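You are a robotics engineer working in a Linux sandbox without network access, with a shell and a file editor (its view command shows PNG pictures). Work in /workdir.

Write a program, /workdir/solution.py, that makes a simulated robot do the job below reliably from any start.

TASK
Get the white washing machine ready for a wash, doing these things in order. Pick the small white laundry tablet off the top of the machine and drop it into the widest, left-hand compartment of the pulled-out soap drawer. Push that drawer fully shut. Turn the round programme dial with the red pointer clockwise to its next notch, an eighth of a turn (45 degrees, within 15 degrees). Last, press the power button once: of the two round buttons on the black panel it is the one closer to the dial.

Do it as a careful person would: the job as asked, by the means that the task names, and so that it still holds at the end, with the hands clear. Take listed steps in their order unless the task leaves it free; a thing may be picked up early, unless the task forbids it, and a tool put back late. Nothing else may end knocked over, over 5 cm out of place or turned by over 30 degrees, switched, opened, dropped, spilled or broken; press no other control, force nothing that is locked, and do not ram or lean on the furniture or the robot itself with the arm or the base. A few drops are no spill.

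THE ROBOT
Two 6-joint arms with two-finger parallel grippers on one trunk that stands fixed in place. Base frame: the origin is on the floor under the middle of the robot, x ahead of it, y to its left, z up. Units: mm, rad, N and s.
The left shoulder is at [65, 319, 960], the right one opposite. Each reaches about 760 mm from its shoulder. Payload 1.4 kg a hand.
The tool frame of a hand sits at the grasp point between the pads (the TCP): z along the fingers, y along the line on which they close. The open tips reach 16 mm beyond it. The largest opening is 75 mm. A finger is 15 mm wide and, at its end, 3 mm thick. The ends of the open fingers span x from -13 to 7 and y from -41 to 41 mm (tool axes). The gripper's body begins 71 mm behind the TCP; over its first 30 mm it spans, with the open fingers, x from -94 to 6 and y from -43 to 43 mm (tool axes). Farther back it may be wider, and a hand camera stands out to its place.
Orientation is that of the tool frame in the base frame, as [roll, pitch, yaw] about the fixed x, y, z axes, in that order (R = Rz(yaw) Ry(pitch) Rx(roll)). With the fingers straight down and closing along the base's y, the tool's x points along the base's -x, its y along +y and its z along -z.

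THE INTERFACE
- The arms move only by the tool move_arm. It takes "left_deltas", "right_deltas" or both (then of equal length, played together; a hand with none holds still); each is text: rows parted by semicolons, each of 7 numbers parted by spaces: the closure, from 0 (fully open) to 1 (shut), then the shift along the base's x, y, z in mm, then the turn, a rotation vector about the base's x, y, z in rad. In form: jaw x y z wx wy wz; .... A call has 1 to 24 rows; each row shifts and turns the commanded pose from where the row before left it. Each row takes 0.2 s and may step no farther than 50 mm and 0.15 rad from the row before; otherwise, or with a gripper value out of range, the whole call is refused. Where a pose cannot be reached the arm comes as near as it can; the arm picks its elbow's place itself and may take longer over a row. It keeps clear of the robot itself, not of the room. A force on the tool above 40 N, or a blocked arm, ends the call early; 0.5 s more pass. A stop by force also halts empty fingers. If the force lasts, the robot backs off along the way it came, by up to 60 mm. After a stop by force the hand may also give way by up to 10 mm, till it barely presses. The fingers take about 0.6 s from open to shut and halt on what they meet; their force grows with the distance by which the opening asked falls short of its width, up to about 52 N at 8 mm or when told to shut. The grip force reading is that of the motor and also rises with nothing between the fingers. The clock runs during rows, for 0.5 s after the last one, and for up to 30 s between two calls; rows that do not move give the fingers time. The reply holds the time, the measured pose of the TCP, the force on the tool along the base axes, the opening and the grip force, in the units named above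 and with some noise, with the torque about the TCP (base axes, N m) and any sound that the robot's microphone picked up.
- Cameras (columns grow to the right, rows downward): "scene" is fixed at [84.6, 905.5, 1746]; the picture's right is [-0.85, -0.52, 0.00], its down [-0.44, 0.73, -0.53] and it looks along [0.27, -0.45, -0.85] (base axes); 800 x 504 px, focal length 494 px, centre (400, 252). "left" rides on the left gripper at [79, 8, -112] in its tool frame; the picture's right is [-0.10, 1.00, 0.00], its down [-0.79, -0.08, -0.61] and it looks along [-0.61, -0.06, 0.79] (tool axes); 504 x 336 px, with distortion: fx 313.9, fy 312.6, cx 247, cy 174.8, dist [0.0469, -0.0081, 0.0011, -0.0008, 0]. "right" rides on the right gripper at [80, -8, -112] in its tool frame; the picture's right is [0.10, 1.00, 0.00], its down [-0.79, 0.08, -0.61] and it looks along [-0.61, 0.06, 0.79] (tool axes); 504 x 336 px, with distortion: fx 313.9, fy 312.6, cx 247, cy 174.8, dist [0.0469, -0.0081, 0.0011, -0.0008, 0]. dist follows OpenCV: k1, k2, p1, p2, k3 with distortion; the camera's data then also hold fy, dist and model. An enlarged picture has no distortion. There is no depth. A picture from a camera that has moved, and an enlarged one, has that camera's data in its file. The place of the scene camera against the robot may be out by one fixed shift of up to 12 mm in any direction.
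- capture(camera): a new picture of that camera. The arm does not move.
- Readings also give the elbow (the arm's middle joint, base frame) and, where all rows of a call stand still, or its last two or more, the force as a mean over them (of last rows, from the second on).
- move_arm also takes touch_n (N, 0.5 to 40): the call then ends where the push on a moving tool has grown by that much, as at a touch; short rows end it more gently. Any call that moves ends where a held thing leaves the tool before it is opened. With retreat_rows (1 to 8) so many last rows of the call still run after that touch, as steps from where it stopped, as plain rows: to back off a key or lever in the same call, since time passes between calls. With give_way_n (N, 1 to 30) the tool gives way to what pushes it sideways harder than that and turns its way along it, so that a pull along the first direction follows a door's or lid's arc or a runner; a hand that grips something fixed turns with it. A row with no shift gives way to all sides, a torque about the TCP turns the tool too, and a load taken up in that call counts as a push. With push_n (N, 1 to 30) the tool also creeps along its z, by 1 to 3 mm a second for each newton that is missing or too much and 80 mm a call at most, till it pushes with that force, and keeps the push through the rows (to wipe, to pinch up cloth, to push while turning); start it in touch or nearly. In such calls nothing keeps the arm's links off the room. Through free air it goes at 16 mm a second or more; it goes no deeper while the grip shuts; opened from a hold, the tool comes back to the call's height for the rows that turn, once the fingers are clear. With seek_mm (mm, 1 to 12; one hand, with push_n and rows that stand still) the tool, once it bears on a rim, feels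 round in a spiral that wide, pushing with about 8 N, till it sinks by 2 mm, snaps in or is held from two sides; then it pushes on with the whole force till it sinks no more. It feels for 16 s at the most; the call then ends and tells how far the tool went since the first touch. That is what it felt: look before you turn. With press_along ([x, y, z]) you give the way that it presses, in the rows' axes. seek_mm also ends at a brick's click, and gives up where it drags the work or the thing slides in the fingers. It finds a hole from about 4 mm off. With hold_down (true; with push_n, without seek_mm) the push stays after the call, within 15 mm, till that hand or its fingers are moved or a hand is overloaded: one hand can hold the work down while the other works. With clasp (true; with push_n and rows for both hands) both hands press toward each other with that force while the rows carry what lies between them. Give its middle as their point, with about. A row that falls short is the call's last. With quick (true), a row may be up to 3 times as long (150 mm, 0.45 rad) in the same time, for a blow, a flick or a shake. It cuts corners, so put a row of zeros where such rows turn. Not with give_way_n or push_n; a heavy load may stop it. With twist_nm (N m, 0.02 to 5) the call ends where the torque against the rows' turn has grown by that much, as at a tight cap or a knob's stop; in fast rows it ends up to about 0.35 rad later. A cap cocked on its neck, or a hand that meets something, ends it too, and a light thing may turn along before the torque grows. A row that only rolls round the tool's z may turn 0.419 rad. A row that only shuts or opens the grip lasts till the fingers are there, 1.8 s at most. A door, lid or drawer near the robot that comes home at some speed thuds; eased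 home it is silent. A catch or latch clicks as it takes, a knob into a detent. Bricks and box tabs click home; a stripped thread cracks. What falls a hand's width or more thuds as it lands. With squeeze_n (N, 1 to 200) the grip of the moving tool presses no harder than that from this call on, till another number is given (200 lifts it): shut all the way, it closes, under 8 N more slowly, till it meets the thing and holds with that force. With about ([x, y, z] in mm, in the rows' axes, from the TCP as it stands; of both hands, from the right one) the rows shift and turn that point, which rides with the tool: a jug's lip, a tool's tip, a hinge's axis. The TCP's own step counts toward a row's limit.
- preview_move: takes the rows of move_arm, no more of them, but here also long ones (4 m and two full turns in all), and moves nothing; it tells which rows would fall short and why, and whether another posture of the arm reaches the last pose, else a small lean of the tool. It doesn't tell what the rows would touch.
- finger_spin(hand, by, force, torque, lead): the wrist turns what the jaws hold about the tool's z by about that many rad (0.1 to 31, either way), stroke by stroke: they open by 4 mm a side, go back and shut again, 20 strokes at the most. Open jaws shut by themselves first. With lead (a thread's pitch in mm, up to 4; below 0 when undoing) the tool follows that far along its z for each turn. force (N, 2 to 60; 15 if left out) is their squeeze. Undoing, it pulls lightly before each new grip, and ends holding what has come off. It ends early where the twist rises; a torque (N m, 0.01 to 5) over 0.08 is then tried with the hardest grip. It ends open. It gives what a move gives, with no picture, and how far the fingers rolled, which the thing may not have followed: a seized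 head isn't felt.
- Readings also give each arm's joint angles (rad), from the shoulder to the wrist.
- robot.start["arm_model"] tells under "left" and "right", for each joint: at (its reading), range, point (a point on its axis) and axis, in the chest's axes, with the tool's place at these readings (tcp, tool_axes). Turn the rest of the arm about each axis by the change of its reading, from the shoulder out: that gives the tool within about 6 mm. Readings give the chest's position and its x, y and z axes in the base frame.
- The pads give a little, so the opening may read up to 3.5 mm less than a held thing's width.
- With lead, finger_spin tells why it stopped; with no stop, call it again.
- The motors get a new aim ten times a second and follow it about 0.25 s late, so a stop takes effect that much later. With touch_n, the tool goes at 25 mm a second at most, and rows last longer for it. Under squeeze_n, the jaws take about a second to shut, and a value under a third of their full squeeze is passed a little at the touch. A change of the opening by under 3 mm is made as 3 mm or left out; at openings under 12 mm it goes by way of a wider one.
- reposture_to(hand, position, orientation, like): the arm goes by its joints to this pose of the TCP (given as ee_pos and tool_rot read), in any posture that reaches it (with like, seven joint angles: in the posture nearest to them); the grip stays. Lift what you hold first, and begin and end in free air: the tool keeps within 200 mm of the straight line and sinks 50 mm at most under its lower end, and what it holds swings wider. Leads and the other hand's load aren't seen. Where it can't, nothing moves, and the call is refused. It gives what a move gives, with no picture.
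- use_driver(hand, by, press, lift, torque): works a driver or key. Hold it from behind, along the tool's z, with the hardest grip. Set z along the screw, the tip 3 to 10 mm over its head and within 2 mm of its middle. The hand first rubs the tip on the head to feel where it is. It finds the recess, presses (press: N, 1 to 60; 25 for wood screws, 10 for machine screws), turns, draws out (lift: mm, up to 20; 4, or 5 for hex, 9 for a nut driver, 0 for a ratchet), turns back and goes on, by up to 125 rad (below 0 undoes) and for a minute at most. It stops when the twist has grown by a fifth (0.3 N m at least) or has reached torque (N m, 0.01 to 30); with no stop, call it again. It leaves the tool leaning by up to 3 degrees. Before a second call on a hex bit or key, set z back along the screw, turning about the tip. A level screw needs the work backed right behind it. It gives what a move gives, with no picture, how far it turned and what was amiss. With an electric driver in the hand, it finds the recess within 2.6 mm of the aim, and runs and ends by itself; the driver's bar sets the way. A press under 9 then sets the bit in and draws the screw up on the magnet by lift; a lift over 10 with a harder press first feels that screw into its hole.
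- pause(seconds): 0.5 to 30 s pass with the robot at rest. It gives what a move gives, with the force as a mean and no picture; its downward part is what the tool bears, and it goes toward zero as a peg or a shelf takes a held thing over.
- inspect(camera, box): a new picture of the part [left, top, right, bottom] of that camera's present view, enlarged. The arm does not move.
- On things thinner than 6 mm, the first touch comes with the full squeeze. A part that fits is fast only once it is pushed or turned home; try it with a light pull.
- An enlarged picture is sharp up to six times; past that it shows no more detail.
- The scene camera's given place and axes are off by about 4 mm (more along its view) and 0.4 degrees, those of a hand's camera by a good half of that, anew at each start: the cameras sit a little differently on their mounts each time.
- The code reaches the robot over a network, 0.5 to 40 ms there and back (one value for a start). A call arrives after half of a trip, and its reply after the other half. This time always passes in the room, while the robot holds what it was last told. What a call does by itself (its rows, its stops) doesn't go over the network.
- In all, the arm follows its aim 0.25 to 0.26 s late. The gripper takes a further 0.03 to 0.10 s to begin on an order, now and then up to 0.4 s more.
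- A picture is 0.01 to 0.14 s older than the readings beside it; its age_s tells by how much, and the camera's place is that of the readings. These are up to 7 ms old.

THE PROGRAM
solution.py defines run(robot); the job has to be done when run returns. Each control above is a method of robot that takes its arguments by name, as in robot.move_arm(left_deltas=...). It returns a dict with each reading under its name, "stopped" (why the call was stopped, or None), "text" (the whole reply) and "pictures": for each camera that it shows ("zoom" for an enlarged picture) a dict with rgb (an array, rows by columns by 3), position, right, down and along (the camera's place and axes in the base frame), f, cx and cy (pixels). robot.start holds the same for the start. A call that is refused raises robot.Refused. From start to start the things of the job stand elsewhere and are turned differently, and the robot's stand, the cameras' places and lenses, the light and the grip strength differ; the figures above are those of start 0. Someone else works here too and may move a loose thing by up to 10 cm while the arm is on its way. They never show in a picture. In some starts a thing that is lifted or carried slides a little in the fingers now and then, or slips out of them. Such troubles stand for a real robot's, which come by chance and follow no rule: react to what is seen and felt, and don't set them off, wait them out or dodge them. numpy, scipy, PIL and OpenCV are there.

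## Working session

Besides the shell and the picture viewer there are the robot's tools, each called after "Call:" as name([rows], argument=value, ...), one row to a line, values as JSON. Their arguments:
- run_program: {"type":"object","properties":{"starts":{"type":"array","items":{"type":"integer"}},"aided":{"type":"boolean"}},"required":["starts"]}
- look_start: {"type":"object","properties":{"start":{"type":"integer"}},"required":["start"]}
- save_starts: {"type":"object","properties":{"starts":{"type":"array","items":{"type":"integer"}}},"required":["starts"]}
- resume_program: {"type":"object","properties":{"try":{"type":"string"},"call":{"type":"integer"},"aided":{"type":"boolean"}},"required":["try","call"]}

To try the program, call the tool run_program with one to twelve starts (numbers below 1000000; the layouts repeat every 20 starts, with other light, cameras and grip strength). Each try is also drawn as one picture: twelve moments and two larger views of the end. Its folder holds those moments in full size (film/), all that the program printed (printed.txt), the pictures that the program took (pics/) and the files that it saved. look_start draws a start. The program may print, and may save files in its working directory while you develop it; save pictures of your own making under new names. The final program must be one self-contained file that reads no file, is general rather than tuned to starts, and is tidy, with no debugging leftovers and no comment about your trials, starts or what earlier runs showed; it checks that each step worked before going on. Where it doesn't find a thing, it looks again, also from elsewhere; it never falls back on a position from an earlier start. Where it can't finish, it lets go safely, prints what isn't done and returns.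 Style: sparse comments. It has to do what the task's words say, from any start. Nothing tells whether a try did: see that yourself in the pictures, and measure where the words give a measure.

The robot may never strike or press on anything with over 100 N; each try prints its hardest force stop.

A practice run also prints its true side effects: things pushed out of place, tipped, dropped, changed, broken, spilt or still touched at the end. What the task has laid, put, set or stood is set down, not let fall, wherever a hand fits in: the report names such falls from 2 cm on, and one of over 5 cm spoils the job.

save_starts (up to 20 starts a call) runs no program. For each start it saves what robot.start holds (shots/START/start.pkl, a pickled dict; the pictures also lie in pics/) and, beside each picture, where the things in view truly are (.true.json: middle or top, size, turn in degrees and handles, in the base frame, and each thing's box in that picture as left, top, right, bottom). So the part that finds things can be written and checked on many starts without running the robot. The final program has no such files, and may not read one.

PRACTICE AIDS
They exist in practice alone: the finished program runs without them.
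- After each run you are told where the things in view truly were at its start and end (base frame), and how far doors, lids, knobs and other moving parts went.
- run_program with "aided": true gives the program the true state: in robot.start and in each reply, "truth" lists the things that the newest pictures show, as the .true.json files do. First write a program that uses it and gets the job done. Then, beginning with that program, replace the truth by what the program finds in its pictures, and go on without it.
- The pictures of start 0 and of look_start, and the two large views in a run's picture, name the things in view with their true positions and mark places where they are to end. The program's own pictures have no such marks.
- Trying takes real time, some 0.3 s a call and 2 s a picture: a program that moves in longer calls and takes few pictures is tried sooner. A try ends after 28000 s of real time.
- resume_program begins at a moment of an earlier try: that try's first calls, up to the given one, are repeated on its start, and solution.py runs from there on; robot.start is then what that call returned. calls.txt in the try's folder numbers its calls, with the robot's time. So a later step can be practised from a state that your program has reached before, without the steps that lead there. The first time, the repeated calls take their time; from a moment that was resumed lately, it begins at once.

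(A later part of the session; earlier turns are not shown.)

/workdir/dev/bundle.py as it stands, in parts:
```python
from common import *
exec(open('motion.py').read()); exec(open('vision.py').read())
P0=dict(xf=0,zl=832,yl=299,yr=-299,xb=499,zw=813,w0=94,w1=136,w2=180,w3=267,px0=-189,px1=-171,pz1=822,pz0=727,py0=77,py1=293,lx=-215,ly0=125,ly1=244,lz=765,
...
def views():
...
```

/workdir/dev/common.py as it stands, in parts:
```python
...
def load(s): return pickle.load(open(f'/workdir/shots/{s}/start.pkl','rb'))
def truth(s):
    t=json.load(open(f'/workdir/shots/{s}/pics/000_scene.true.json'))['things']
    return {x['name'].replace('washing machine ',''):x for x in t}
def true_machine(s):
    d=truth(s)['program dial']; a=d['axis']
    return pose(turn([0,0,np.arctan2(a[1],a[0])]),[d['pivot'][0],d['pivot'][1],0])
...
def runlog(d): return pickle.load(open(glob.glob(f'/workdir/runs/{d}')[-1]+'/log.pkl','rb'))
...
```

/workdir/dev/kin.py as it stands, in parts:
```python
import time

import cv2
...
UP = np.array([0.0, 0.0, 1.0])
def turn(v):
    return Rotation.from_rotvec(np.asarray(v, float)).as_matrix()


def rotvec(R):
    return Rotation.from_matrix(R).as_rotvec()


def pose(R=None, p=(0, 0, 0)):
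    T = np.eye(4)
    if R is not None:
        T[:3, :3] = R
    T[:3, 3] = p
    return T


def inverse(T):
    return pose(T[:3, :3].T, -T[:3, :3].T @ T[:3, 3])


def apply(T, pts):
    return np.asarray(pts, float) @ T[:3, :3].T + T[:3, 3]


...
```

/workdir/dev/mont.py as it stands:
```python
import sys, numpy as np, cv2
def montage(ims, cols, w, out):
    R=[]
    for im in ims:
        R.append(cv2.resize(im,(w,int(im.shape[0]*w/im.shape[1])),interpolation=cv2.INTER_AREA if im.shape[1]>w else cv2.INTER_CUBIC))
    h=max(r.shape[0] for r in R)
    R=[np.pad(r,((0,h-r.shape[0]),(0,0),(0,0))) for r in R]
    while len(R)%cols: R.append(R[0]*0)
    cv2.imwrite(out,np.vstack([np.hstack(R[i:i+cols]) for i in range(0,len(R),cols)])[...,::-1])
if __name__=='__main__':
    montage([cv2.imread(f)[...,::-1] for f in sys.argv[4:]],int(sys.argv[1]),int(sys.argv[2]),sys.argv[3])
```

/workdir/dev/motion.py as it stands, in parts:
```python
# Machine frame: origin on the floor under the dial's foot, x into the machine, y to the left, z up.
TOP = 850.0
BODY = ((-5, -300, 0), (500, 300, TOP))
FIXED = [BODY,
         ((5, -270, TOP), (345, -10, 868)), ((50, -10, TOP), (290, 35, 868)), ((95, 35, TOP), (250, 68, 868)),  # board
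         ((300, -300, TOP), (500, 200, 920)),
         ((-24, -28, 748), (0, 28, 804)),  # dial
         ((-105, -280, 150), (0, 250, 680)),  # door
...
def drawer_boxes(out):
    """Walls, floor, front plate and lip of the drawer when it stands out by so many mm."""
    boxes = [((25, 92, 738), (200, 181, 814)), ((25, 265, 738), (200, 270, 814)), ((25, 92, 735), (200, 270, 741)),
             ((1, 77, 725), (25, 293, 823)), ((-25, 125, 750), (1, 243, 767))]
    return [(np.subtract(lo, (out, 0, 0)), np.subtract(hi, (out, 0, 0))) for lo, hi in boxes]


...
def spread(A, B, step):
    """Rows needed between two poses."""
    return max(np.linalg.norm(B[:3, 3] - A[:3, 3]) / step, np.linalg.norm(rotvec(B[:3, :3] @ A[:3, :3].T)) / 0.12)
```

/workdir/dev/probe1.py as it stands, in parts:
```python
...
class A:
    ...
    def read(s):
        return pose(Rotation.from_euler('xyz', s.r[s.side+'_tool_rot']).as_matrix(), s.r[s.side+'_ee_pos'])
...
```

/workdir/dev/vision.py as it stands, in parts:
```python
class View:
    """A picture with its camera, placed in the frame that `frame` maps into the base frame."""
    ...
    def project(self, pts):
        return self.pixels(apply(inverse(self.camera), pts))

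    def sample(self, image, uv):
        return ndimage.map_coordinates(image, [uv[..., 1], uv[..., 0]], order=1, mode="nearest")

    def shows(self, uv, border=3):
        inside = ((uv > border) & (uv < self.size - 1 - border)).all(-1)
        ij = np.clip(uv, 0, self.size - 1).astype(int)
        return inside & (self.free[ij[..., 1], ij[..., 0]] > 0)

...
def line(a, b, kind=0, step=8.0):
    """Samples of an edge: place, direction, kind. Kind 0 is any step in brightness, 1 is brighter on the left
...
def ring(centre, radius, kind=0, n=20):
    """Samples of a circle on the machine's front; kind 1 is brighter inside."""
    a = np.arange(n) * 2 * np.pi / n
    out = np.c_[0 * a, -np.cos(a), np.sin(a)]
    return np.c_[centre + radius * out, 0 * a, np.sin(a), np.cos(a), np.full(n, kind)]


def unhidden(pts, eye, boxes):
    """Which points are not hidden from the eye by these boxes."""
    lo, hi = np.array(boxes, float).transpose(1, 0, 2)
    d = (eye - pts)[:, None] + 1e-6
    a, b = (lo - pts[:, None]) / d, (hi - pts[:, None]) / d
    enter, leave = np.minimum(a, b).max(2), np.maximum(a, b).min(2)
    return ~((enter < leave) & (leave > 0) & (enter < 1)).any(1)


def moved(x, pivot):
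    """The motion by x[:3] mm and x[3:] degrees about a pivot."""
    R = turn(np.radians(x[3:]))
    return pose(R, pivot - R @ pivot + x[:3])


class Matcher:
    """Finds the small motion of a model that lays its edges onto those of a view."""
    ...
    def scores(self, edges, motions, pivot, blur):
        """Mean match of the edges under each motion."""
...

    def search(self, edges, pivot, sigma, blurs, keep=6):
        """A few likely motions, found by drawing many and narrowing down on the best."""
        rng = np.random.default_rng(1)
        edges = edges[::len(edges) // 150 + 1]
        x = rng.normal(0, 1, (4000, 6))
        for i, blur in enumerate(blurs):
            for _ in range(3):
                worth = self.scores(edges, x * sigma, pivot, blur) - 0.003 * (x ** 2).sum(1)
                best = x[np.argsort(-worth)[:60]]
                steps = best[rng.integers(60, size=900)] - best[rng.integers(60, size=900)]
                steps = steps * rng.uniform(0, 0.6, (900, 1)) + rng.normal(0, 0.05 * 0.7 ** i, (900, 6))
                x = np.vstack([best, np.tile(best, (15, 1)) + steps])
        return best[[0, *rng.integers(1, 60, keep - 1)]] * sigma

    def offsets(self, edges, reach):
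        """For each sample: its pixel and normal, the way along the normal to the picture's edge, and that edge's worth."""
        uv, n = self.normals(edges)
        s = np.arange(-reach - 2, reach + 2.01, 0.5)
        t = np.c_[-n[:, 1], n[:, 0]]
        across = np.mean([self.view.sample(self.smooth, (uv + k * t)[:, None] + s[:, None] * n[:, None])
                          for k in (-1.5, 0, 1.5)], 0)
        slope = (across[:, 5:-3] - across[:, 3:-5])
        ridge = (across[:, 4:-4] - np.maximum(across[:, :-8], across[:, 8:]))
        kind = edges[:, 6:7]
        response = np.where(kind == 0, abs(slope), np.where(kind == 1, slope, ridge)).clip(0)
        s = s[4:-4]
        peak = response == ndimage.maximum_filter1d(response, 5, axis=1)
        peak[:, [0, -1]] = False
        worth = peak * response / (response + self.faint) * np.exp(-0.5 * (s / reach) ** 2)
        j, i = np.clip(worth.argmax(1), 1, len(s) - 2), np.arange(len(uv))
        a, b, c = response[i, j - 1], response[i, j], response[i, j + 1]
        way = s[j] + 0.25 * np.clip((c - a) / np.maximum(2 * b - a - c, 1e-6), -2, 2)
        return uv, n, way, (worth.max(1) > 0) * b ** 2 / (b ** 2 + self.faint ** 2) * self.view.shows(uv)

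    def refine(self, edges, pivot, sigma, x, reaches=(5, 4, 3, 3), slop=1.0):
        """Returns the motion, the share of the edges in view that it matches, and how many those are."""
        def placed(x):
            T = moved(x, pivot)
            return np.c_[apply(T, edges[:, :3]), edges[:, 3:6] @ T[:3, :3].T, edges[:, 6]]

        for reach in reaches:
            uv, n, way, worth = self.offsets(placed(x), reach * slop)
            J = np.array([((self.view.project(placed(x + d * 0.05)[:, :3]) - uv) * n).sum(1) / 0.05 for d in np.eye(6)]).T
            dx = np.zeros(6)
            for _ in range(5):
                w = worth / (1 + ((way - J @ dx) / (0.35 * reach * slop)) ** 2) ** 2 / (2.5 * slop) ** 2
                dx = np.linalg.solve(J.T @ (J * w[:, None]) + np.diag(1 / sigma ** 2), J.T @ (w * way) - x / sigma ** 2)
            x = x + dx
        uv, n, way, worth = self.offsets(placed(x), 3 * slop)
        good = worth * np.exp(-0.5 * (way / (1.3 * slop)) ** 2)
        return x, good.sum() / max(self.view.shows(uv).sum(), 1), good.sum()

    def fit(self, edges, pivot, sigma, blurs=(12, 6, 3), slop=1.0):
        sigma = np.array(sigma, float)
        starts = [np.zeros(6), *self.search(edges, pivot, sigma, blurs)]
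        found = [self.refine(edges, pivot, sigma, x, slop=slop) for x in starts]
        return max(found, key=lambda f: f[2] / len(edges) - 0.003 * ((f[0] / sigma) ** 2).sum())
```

```bash
cd /workdir/dev && cat > find.py <<'EOF'


def machine_edges():
    edges = [line((-1, -295, 847), (-1, 285, 847), 0, 12), line((1, 90, 829), (1, 280, 829), 0, 10),
             line((10, 294, 847), (490, 294, 847), 0, 15), line((10, -305, 847), (490, -305, 847), 0, 15),
             line((502, -295, 847), (502, 285, 847), 0, 20),
             line((-1, -280, 820.5), (-1, 60, 820.5), 0, 12), line((-1, -100, 727), (-1, 60, 727), 0, 10),
             line((-1, 73.5, 735), (-1, 73.5, 812)),
             line((-1.5, -106.3, 732), (-1.5, -106.3, 810), 1, 4), line((-1.5, -109, 814.6), (-1.5, -262, 814.6), 1, 7),
             line((-1.5, -255, 727.3), (-1.5, -109, 727.3), 1, 7), line((-1.5, -279.6, 808), (-1.5, -279.6, 785), 1, 5),
             ring(DIAL, 20.3), ring(DIAL + (2, 0, 0), 24), ring(BUTTON, 8.6, 1, 24), ring(BUTTON - (0, 105, 0), 8.6, 1, 12)]
    return np.vstack(edges)


def drawer_edges(out):
    edges = [line((-1.6, 85, 821), (-1.6, 283, 821), 0, 10), line((18.7, 85, 821), (18.7, 283, 821), 0, 10),
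             line((-1.6, 85, 733), (-1.6, 283, 733), 0, 15), line((-27.5, 130, 767), (-27.5, 240, 767), 0, 10)]
    edges += [line((0.4, y, 738), (0.4, y, 815)) for y in (79.3, 289.2)]
    edges += [line((-23, y, 767), (-4, y, 767), 0, 6) for y in (125, 245.3)]
    edges += [line((32, y, 814), (198, y, 814), 2) for y in (96, 138, 182, 266.7)]
    edges = np.vstack(edges) - (out, 0, 0, 0, 0, 0, 0)
    return edges[edges[:, 0] < 0.5]


def in_sight(edges, view, out, border=25):
    """The edges that the machine and its drawer do not hide, in the picture or just outside it."""
    slid = [((4, 82, 736), (16, 286, 818)), ((20, 95.5, 738), (190, 96.5, 810)), ((20, 266, 738), (190, 267, 810)),
            ((-25, 128, 755), (0, 242, 763))]
    boxes = [((4, -301, 0), (497, 290, 844)), ((-19, -16, 760), (0, 16, 792))]
    boxes += [(np.subtract(lo, (out, 0, 0)), np.subtract(hi, (out, 0, 0))) for lo, hi in slid]
    uv, depth = view.project(edges[:, :3]), apply(inverse(view.camera), edges[:, :3])[:, 2]
    near = ((uv > -border) & (uv < view.size + border)).all(1) & (depth > 40)
    return edges[near & unhidden(edges[:, :3], view.camera[:3, 3], boxes)]


def whiteness(rgb):
    rgb = cv2.GaussianBlur(rgb.astype(np.float32), (0, 0), 1) + 1
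    level = rgb.mean(2)
    rgb = rgb / np.median(rgb[level >= np.percentile(level, 85)], 0)
    return np.clip(rgb.min(2) * 4 - 0.6, 0, 1) * np.clip(4 * rgb.min(2) / rgb.max(2) - 2.3, 0, 1)


def machine_guesses(view, count=8, cell=8.0):
    """Poses at which a white top with a white drawer standing out of it would explain the picture."""
    xs, ys = np.arange(-300, 1400, cell), np.arange(-1200, 1300, cell)
    grid = np.stack([*np.meshgrid(xs, ys, indexing="ij"), np.full((len(xs), len(ys)), 830.0)], -1)
    uv = view.project(grid)
    white = ((view.sample(whiteness(view.rgb), uv) - 0.5) * view.shows(uv)).astype(np.float32)
    k = np.arange(-40, 41) * cell
    around = np.stack(np.meshgrid(k, k, indexing="ij"), -1)
    zones = [(-185, -10, 100, 265, 1.0), (10, 200, 90, 280, 0.5), (5, 40, -290, 90, 0.25),
             (-300, -235, 40, 330, -0.6), (-230, -110, -20, 55, -0.6), (-230, -70, 325, 390, -0.6)]
    headings, fits = np.radians(np.arange(-100, 101, 4.0)), []
    for heading in headings:
        x, y = (around @ turn([0, 0, heading])[:2, :2] + (-50, 100)).transpose(2, 0, 1)
        masks = [((x > x0) & (x < x1) & (y > y0) & (y < y1), w) for x0, x1, y0, y1, w in zones]
        fits.append(cv2.filter2D(white, -1, sum(w * m / m.sum() for m, w in masks), borderType=cv2.BORDER_CONSTANT))
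    fits = np.array(fits)
    peaks = np.argwhere(fits == ndimage.maximum_filter(fits, (5, 9, 9)))
    peaks = peaks[np.argsort(-fits[tuple(peaks.T)])[:count]]
    return [pose(turn([0, 0, headings[h]]), (xs[i], ys[j], 0)) @ pose(None, (50, -100, 0)) for h, i, j in peaks]


def find_machine(picture):
    """The machine's pose in the base frame, how far its drawer stands out, and the share of edges matched."""
    view = View(picture)
    matcher, eye, best = Matcher(view), view.camera, (None, 0.0, 0.0)
    pivot = np.array([0, 150, 830.0])
    for machine in machine_guesses(view):
        for sigma in ((20, 20, 7, 0.3, 0.3, 4), (5, 5, 7, 0.3, 0.3, 1)):
            view.camera = inverse(machine) @ eye
            edges = in_sight(np.vstack([machine_edges(), drawer_edges(DRAWER_OUT)]), view, DRAWER_OUT)
            if len(edges) < 50:
                break
            x, share, count = matcher.fit(edges, pivot, sigma, (6, 3), 1.2)
            machine = machine @ moved(x * (1, 1, 0, 0, 0, 1), pivot)
            if share < 0.4:
                break
        else:
            best = max(best, (machine, share, count), key=lambda b: b[2])
        if best[1] > 0.65 and best[2] > 200:
            break
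    return best[:2]


def tablet_edges(place, eye, size=TABLET):
    """Outline and top edges of the tablet lying at a pose (its foot's middle), as seen from the eye."""
    a, b, h = size[0] / 2 - 0.7, size[1] / 2 - 0.7, size[2] - 0.7
    corners = np.array([(a, b, 0), (-a, b, 0), (-a, -b, 0), (a, -b, 0)])
    look = apply(inverse(place), eye)
    facing = [look[1] > b, look[0] < -a, look[1] < -b, look[0] > a]
    edges = []
    for i, (p, q) in enumerate(zip(corners, np.roll(corners, -1, 0))):
        p, q = p + 0.08 * (q - p), q + 0.08 * (p - q)
        if look[2] > h or facing[i]:
            edges.append(line(p + h * UP, q + h * UP, 0, 4 if facing[i] else 2.5))
        if facing[i]:
            edges.append(line(p + 0.7 * UP, q + 0.7 * UP, 0, 2.5))
        if facing[i] != facing[i - 1]:
            c = corners[i] - np.sign(corners[i]) * 0.5
            edges.append(line(c + 3 * UP, c + (h - 2) * UP, 0, 2))
    edges = np.vstack(edges)
    return np.c_[apply(place, edges[:, :3]), edges[:, 3:6] @ place[:3, :3].T, edges[:, 6]]


def find_tablet(view, lo, hi, floor=TOP, step=2.5, size=TABLET):
    """The best place for the tablet between two corners (x, y) on a level surface, and the share of its edges matched."""
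    matcher, eye = Matcher(view, 0.008), view.camera[:3, 3]
    xs, ys = np.meshgrid(np.arange(lo[0], hi[0], step), np.arange(lo[1], hi[1], step))
    spots = np.c_[xs.ravel(), ys.ravel(), np.full(xs.size, floor)]
    uv = view.project(spots + 8 * UP)
    busy = cv2.dilate(matcher.strength, np.ones((3, 3)))
    scale = view.f[0] / np.linalg.norm(spots.mean(0) - eye)
    busy = cv2.blur(busy, (int(45 * scale) + 1,) * 2)
    spots = spots[view.shows(uv) & (view.sample(whiteness(view.rgb), uv) >= 0) & (view.sample(busy, uv) > 0.02)]
    if not len(spots):
        return None, 0.0
    middle, found = spots.mean(0), []
    shifts = np.c_[spots - middle, np.zeros((len(spots), 3))]
    for yaw in np.radians(np.arange(0, 180, 10)):
        edges = tablet_edges(pose(turn([0, 0, yaw]), middle), eye, size)[::2]
        worth = matcher.scores(edges, shifts, middle, max(round(1.2 * scale), 2))
        found += [(worth[i], yaw, spots[i]) for i in np.argsort(-worth)[:3]]
    best = None, 0.0
    for _, yaw, spot in sorted(found, key=lambda f: -f[0])[:16]:
        place = pose(turn([0, 0, yaw]), spot)
        edges = tablet_edges(place, eye, size)
        x, _, count = matcher.refine(edges, spot, np.array([4, 4, 0.01, 0.01, 0.01, 8]), np.zeros(6), slop=max(0.8 * scale, 1))
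        best = max(best, (moved(x, spot) @ place, count / len(edges)), key=lambda b: b[1])
    return best
EOF
python3 - <<'EOF'
s=open('motion.py').read()
s=s.replace("TOP = 850.0\nBODY = ((-5, -300, 0), (500, 300, TOP))","""TOP = 850.0
DIAL = np.array([-22.0, 0.0, 776.0])
BUTTON = np.array([-4.2, -155.0, 760.0])
DRAWER_OUT = 190.0
TABLET = (36.0, 26.0, 16.0)
BODY = ((-2, -305, 0), (502, 295, TOP))""")
s=s.replace("""    boxes = [((25, 92, 738), (200, 181, 814)), ((25, 265, 738), (200, 270, 814)), ((25, 92, 735), (200, 270, 741)),
             ((1, 77, 725), (25, 293, 823)), ((-25, 125, 750), (1, 243, 767))]""","""    boxes = [((25, 94, 738), (200, 183.5, 814)), ((25, 265, 738), (200, 268.5, 814)), ((25, 94, 735), (200, 268, 741)),
             ((-2, 78, 730), (25, 290, 822)), ((-28, 125, 750), (0, 246, 767))]""")
open('motion.py','w').write(s)
EOF
cat > t3.py <<'EOF'
from common import *
for f in ('motion','vision','find'): exec(open(f+'.py').read())
out=[]
for s in [*range(20),*range(40,80)]:
    t=time.time(); M,share=find_machine(load(s)['pictures']['scene']); Mt=true_machine(s)
    if M is None: out.append(f'{s}:NONE'); continue
    D=inverse(Mt)@M; out.append(f'{s}:({D[0,3]:.0f},{D[1,3]:.0f},{np.degrees(rotvec(D[:3,:3])[2]):.1f}) {share:.2f} {time.time()-t:.0f}s')
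print(' | '.join(out))
EOF
python3 t3.py
```

```text
0:(1,9,-0.1) 0.81 1s | 1:(7,-13,-0.2) 0.79 1s | 2:(-10,-0,0.0) 0.80 1s | 3:(5,-8,0.3) 0.81 1s | 4:(-9,-0,-0.1) 0.80 1s | 5:(8,-7,-0.0) 0.83 1s | 6:(-3,14,-0.1) 0.82 1s | 7:(-6,4,-0.1) 0.84 1s | 8:(-14,0,0.1) 0.81 1s | 9:(2,-1,0.0) 0.80 1s | 10:(264,-822,27.5) 0.45 2s | 11:(4,7,-0.2) 0.82 1s | 12:(9,3,-0.1) 0.82 1s | 13:(-9,-10,0.1) 0.84 1s | 14:(-2,-0,-1.5) 0.69 1s | 15:(9,-8,0.2) 0.82 1s | 16:(5,6,0.1) 0.81 1s | 17:(1,-14,-0.4) 0.82 1s | 18:(4,1,0.1) 0.79 1s | 19:(9,1,-0.2) 0.85 1s | 40:(1,4,-0.3) 0.76 1s | 41:(2,-3,0.2) 0.83 1s | 42:(-6,-2,-0.2) 0.81 1s | 43:(1,-2,-0.7) 0.74 1s | 44:(8,-4,-0.1) 0.84 1s | 45:(5,-4,0.2) 0.82 1s | 46:(6,12,0.6) 0.83 1s | 47:(5,-1,-0.1) 0.80 1s | 48:(5,-4,0.1) 0.76 1s | 49:(1,-6,0.0) 0.78 1s | 50:(-3,7,-0.3) 0.82 1s | 51:(-7,-1,0.0) 0.82 1s | 52:(-2,5,-0.1) 0.79 1s | 53:(4,1,-0.2) 0.75 1s | 54:(4,-4,-0.2) 0.81 1s | 55:(-5,2,0.4) 0.80 1s | 56:(-1,6,-0.5) 0.79 1s | 57:(-4,-5,-0.1) 0.78 1s | 58:(3,-11,-0.3) 0.85 1s | 59:(5,10,0.0) 0.83 1s | 60:(15,7,0.4) 0.80 1s | 61:(5,-6,-0.2) 0.84 1s | 62:(6,-3,0.4) 0.82 1s | 63:(11,6,0.7) 0.80 1s | 64:(2,-10,0.0) 0.85 1s | 65:(9,8,-0.2) 0.83 1s | 66:(-9,9,-0.1) 0.79 1s | 67:(5,0,-0.0) 0.80 1s | 68:(4,-5,0.2) 0.81 1s | 69:(4,6,0.2) 0.86 1s | 70:(-5,6,0.3) 0.82 1s | 71:(5,-10,-0.4) 0.80 1s | 72:(11,3,-0.1) 0.82 1s | 73:(6,2,0.0) 0.78 1s | 74:(-5,7,-0.4) 0.81 1s | 75:(10,-1,0.3) 0.80 1s | 76:(4,-4,-0.4) 0.84 1s | 77:(-4,-5,0.1) 0.81 1s | 78:(-8,7,-0.1) 0.78 1s | 79:(1,5,-0.5) 0.83 1s
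```

```bash
cd /workdir/dev && python3 - <<'EOF'
s=open('find.py').read()
a=s.index('def machine_guesses'); b=s.index('def find_machine')
s=s[:a]+'''def machine_guesses(matcher, count=12, cell=8.0):
    """Poses at which a white top with a white drawer standing out of it would explain the picture."""
    view, eye = matcher.view, matcher.view.camera
    xs, ys = np.arange(-300, 1400, cell), np.arange(-1200, 1300, cell)
    grid = np.stack([*np.meshgrid(xs, ys, indexing="ij"), np.full((len(xs), len(ys)), 830.0)], -1)
    uv = view.project(grid)
    white = ((view.sample(whiteness(view.rgb), uv) - 0.5) * view.shows(uv)).astype(np.float32)
    k = np.arange(-40, 41) * cell
    around = np.stack(np.meshgrid(k, k, indexing="ij"), -1)
    zones = [(-185, -10, 100, 265, 1.0), (10, 200, 90, 280, 0.5), (5, 40, -290, 90, 0.25),
             (-300, -235, 40, 330, -0.4), (-230, -110, -20, 55, -0.4), (-230, -70, 325, 390, -0.4)]
    model = np.vstack([machine_edges()[:135:2], drawer_edges(DRAWER_OUT)[::2]])
    found = []
    for heading in np.radians(np.arange(-100, 101, 3.0)):
        R = turn([0, 0, heading])
        x, y = (around @ R[:2, :2] + (-50, 100)).transpose(2, 0, 1)
        masks = [((x > x0) & (x < x1) & (y > y0) & (y < y1), w) for x0, x1, y0, y1, w in zones]
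        fit = cv2.filter2D(white, -1, sum(w * m / m.sum() for m, w in masks), borderType=cv2.BORDER_CONSTANT).ravel()
        cells = np.argsort(-fit)[:2500]
        spots = grid.reshape(-1, 3)[cells] * (1, 1, 0) + R @ (50, -100, 0)
        edges = placed(pose(R, spots[0]), model)
        worth = 0.25 * fit[cells] + matcher.scores(edges, np.c_[spots - spots[0], 0 * spots], spots[0], 4)
        found += [(worth[i], pose(R, spots[i])) for i in np.argsort(-worth)[:10]]
    guesses = []
    for _, guess in sorted(found, key=lambda f: -f[0]):
        if len(guesses) < count and all(spread(guess, other, 25) > 1 for other in guesses):
            guesses.append(guess)
    return guesses


'''+s[b:]
s=s.replace("machine_guesses(view):\n        for","machine_guesses(matcher):\n        for").replace("if best[1] > 0.65 and","if best[1] > 0.74 and")
s=s.replace("""    edges = np.vstack(edges)
    return np.c_[apply(place, edges[:, :3]), edges[:, 3:6] @ place[:3, :3].T, edges[:, 6]]""","    return placed(place, np.vstack(edges))")
open('find.py','w').write(s)
s=open('vision.py').read()
s=s.replace("""        def placed(x):
            T = moved(x, pivot)
            return np.c_[apply(T, edges[:, :3]), edges[:, 3:6] @ T[:3, :3].T, edges[:, 6]]
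""","""        def at(x):
            return placed(moved(x, pivot), edges)
""").replace("offsets(placed(x)","offsets(at(x)").replace("project(placed(x + d","project(at(x + d")
s=s.replace("def unhidden(",'''def placed(T, edges):
    return np.c_[apply(T, edges[:, :3]), edges[:, 3:6] @ T[:3, :3].T, edges[:, 6]]


def unhidden(''')
open('vision.py','w').write(s)
EOF
python3 t3.py | tr '|' '\n' | awk '{print}' | sort -k2 -n | head -8 | tr '\n' '|'
cat > t4.py <<'EOF'
from common import *
for f in ('motion','vision','find'): exec(open(f+'.py').read())
ims=[]
for s in (20,22,26,30,34,36):
    L=runlog(f'003_start{s}'); M,sh=find_machine(L[0][1]['pictures']['scene']); Mt=true_machine(s%20)
    t=truth(s%20)['laundry tablet']; tt=apply(inverse(Mt),t['centre']); ty=t['yaw']-np.degrees(rotvec(Mt[:3,:3])[2])
    v=View(L[0][1]['pictures']['scene'],M); pivot=np.array([0,150,830.])
    x,share,n=Matcher(v).fit(in_sight(np.vstack([machine_edges(),drawer_edges(190)]),v,190),pivot,(3,3,7,.3,.3,.5),(3,),1.2)
    v=View(L[2][1]['pictures']['zoom'],M@moved(x,pivot)); t0=time.time()
    place,sc=find_tablet(v,(10,60),(260,290))
    print(s,place[:2,3]-tt[:2],round((np.degrees(rotvec(place[:3,:3])[2])-ty+90)%180-90),round(sc,2),round(time.time()-t0,1), v.f[0]/np.linalg.norm(v.camera[:3,3]-place[:3,3]))
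    im=v.rgb.copy(); uv=v.project(tablet_edges(place,v.camera[:3,3])[:,:3]); c=uv.mean(0).astype(int)
    for u in uv: cv2.circle(im,tuple(u.round().astype(int)),0,(0,255,0),-1)
    ims.append(np.pad(im,((70,70),(70,70),(0,0)))[c[1]:c[1]+140,c[0]:c[0]+140])
montage(ims,6,280,'/tmp/a.png')
EOF
echo; python3 t4.py
```

```text
 10:(212,-680,24.3) 0.46 7s | 43:(1,-2,-0.7) 0.74 7s | 53:(4,1,-0.2) 0.75 4s | 40:(1,4,-0.3) 0.76 4s | 48:(5,-3,0.1) 0.76 4s | 14:(2,1,-0.1) 0.78 3s | 49:(1,-6,0.0) 0.78 4s | 57:(-4,-5,-0.1) 0.78 4s |
20 [-1.75 -0.51] -4 0.8 0.7 2.305190343880853
22 [-0.38  0.15] -2 0.84 0.8 1.8039806992233125
26 [-2.24  0.05] 0 0.8 0.8 1.90918932858905
30 [-1.45 -0.02] 1 0.9 0.9 1.619468348614079
34 [-1.89  0.39] -4 0.7 0.9 1.9622251686605456
36 [-1.92  1.8 ] 2 0.8 0.5 1.7084497286188098
```

View /tmp/a.png

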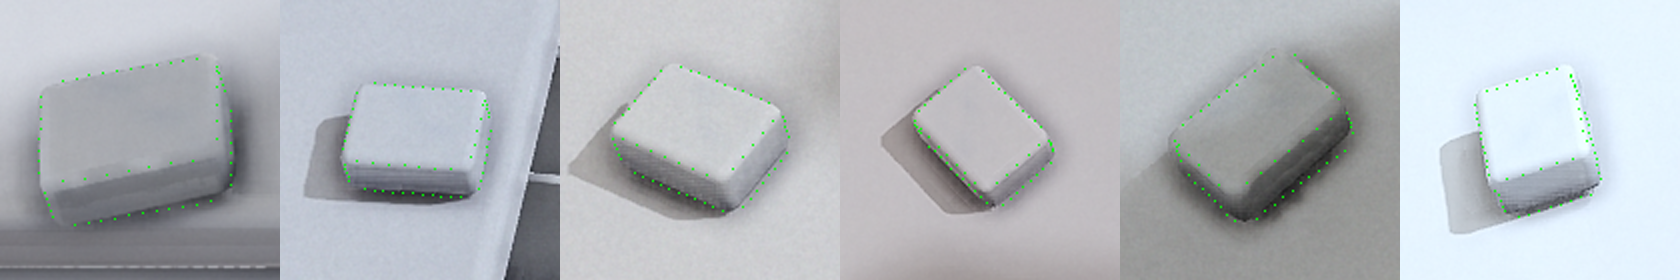

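```bash
cd /workdir/dev && cat > t5.py <<'EOF'
from common import *
for f in ('motion','vision','find'): exec(open(f+'.py').read())
p=load(10)['pictures']['scene']; w=whiteness(p['rgb']); v=View(p); m=Matcher(v)
montage([np.dstack([w*255]*3).astype(np.uint8),np.dstack([m.strength*255]*3).astype(np.uint8)],2,600,'/tmp/a.png')
Mt=true_machine(10); model = np.vstack([machine_edges()[:135:2], drawer_edges(DRAWER_OUT)[::2]])
print(m.scores(placed(Mt,model),np.zeros((1,6)),np.zeros(3),4))
for g in machine_guesses(m)[:5]: print(g[:2,3],m.scores(placed(g,model),np.zeros((1,6)),np.zeros(3),4))
EOF
python3 t5.py
```

```text
[0.8]
[ 825.1  -480.51] [0.48]
[ 845.19 -508.87] [0.46]
[ 848.21 -463.22] [0.45]
[1159.93 -127.43] [0.36]
[1135.93 -135.43] [0.35]
```

View /tmp/a.png

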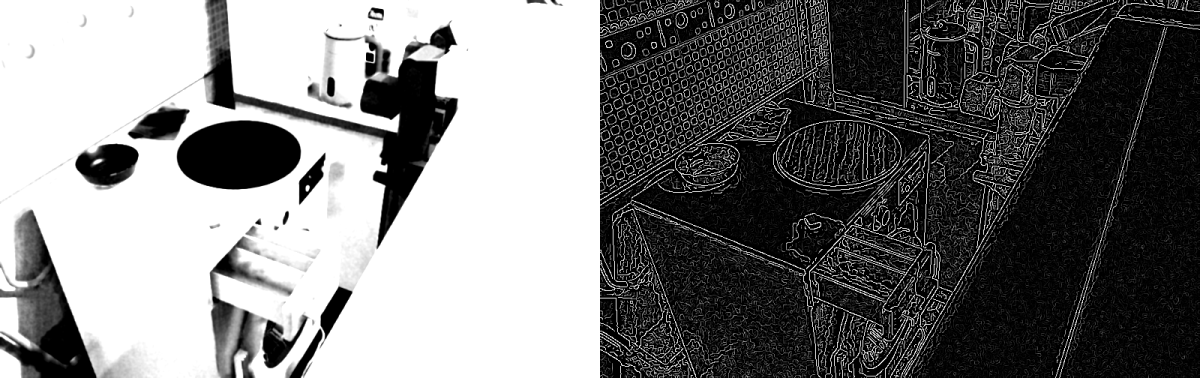

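```bash
cd /workdir/dev && python3 - <<'EOF'
s=open('find.py').read()
a=s.index('def whiteness'); b=s.index('def find_machine')
s=s[:a]+'''def machine_guesses(view, count=10, cell=6.0):
    """Poses at which the level edges of the top and the drawer show in the picture, seen as from above."""
    xs, ys = np.meshgrid(np.arange(-800, 1900, cell / 2), np.arange(-1700, 1800, cell / 2))
    model = np.vstack([machine_edges(), drawer_edges(DRAWER_OUT)])
    model = model[(model[:, 2] > 813) & (model[:, 5] == 0) & (model[:, 6] != 1)][::2]
    layers = []
    for z in (817.0, 847.0):
        flat, uv = copy.copy(view), view.project(np.dstack([xs, ys, 0 * xs + z]))
        flat.light, flat.free = view.sample(view.light, uv), view.shows(uv)
        layers.append(Matcher(flat).near(3)[0][Matcher.BINS:])
    pad, fits = int(600 / cell), []
    rows, cols = np.array(layers[0].shape[1:]) - 2 * pad
    headings = np.radians(np.arange(-100, 101, 2.0))
    for heading in headings:
        edges = placed(pose(turn([0, 0, heading])), model)
        bins = np.round(np.arctan2(edges[:, 3], -edges[:, 4]) / (2 * np.pi) * Matcher.BINS).astype(int)
        at = np.round(edges[:, :2] / cell).astype(int) + pad
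        fits.append(sum(layers[int(z > 840)][b, i:i + rows, j:j + cols] for (j, i), z, b in zip(at, edges[:, 2], bins)))
    fits = np.array(fits)
    peaks = np.argwhere(fits == ndimage.maximum_filter(fits, 5))
    peaks = peaks[np.argsort(-fits[tuple(peaks.T)])[:count]]
    return [pose(turn([0, 0, headings[h]]), (xs[0, 2 * (j + pad)], ys[2 * (i + pad), 0], 0)) for h, i, j in peaks]


'''+s[b:]
s=s.replace("machine_guesses(matcher):","machine_guesses(view):").replace("((20, 20, 7, 0.3, 0.3, 4), (5, 5, 7, 0.3, 0.3, 1))","((10, 10, 7, 0.3, 0.3, 2), (5, 5, 7, 0.3, 0.3, 1))").replace("best[1] > 0.74","best[1] > 0.7")
s=s.replace(" & (view.sample(whiteness(view.rgb), uv) >= 0)","")
open('find.py','w').write(s)
s=open('kin.py').read().replace("import time\n","import copy\nimport time\n");open('kin.py','w').write(s)
EOF
python3 t3.py | tr '|' '\n' | sort -k2 -n | awk 'NR<6||NR>58' | tr '\n' '|'
```

```text
 43:(1,-1,-0.6) 0.74 2s | 53:(4,1,-0.2) 0.75 2s | 40:(1,4,-0.3) 0.76 2s | 48:(5,-4,0.1) 0.76 2s | 14:(2,2,-0.2) 0.78 2s | 64:(2,-10,0.0) 0.85 2s | 69:(4,6,0.2) 0.86 2s |
```

```bash
cd /workdir/dev && python3 - <<'EOF'
s=open('vision.py').read()
a=s.index('    def search('); b=s.index('    def offsets(')
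s=s[:a]+'''    def search(self, edges, pivot, sigma, blurs, seed):
        """A likely motion, found by drawing many and narrowing down on the best."""
        rng = np.random.default_rng(seed)
        edges = edges[::len(edges) // 120 + 1]
        x = rng.normal(0, 1, (2000, 6))
        for i, blur in enumerate(blurs):
            for _ in range(4):
                worth = self.scores(edges, x * sigma, pivot, blur) - 0.003 * (x ** 2).sum(1)
                best = x[np.argsort(-worth)[:40]]
                steps = best[rng.integers(40, size=400)] - best[rng.integers(40, size=400)]
                steps = steps * rng.uniform(0, 0.8, (400, 1)) + rng.normal(0, 0.12 * 0.6 ** i, (400, 6))
                x = np.vstack([best, np.tile(best, (10, 1)) + steps])
        return best[0] * sigma

'''+s[b:]
s=s.replace("""blurs=(12, 6, 3), slop=1.0):
        sigma = np.array(sigma, float)
        starts = [np.zeros(6), *self.search(edges, pivot, sigma, blurs)]""","""blurs=(14, 8, 5, 3), slop=1.5):
        sigma = np.array(sigma, float)
        starts = [np.zeros(6)] + [self.search(edges, pivot, sigma, blurs[seed % 2:], seed) for seed in range(6)]""")
open('vision.py','w').write(s)
EOF
cat > t6.py <<'EOF'
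from bundle import *
exec(open('find.py').read())
V=views()[:34]; X=pickle.load(open('X.pkl','rb')); rng=np.random.default_rng(0); out=[]
for i,((s,v,piv,sig,r),x) in enumerate(zip(V,X)):
    m=Matcher(v); cam=inverse(moved(x,piv))@v.camera; tcp=apply(inverse(moved(x,piv)),piv); errs=[]
    for k in range(5):
        D=moved(rng.normal(0,1,6)*[9,9,7,3,3,3],tcp); v.camera=D@cam; p=apply(D,tcp)
        e=in_sight(np.vstack([machine_edges(),drawer_edges(190)]),v,190,40)
        y,share,n=m.fit(e,p,(10,10,8,3.5,3.5,3.5))
        errs.append(f'{np.linalg.norm(apply(inverse(moved(y,p)),p)-tcp):.0f}/{share*10:.0f}')
    out.append(f'{i}: '+' '.join(errs))
print(' | '.join(out))
print({(load(s)['pictures'][h]['f'],tuple(load(s)['pictures'][h]['dist']),load(s)['pictures'][h]['rgb'].shape) for s in range(40,80) for h in ('left','right')})
EOF
time python3 t6.py
```

```text
0: 4/8 15/8 23/8 4/8 11/8 | 1: 9/7 9/7 15/7 17/7 12/6 | 2: 1/8 2/8 1/8 8/6 5/7 | 3: 7/7 2/7 1/7 11/7 1/7 | 4: 4/7 1/8 4/8 3/7 4/8 | 5: 6/8 1/8 1/8 1/8 1/8 | 6: 0/9 1/9 1/9 1/9 1/9 | 7: 1/8 1/8 1/8 1/8 17/8 | 8: 3/9 3/9 4/9 4/9 4/8 | 9: 27/8 6/7 22/5 10/8 9/8 | 10: 11/7 4/9 14/9 9/9 8/9 | 11: 9/8 0/8 2/8 1/8 2/8 | 12: 10/7 1/7 1/7 4/7 4/8 | 13: 2/7 1/7 3/8 1/7 0/7 | 14: 12/8 7/8 7/8 14/8 10/8 | 15: 1/8 1/8 0/8 1/8 3/8 | 16: 3/9 1/9 3/9 2/9 2/9 | 17: 2/9 21/6 4/9 12/6 4/8 | 18: 8/7 6/7 13/7 10/7 8/7 | 19: 10/8 6/8 40/8 42/8 40/8 | 20: 20/6 5/7 6/7 1/8 4/7 | 21: 3/7 1/8 5/7 1/8 1/8 | 22: 1/8 1/8 0/8 1/8 0/7 | 23: 4/8 3/8 6/8 3/8 5/8 | 24: 0/8 1/8 2/8 1/8 1/8 | 25: 9/8 2/8 7/8 5/8 3/8 | 26: 7/8 7/8 7/8 14/6 8/8 | 27: 1/8 1/8 0/8 1/8 0/8 | 28: 3/8 6/8 1/8 3/8 1/8 | 29: 1/8 0/8 8/8 4/8 8/8 | 30: 1/8 0/8 1/8 2/8 2/8 | 31: 5/8 4/8 1/8 16/7 3/8 | 32: 10/7 7/7 6/8 9/7 1/8 | 33: 3/7 7/7 7/7 4/8 2/8
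{(313.9, (np.float64(0.0469), np.float64(-0.0081), np.float64(0.0011), np.float64(-0.0008), np.float64(0.0)), (336, 504, 3))}
real	1m35.018s
user	1m31.752s
sys	0m2.800s
```

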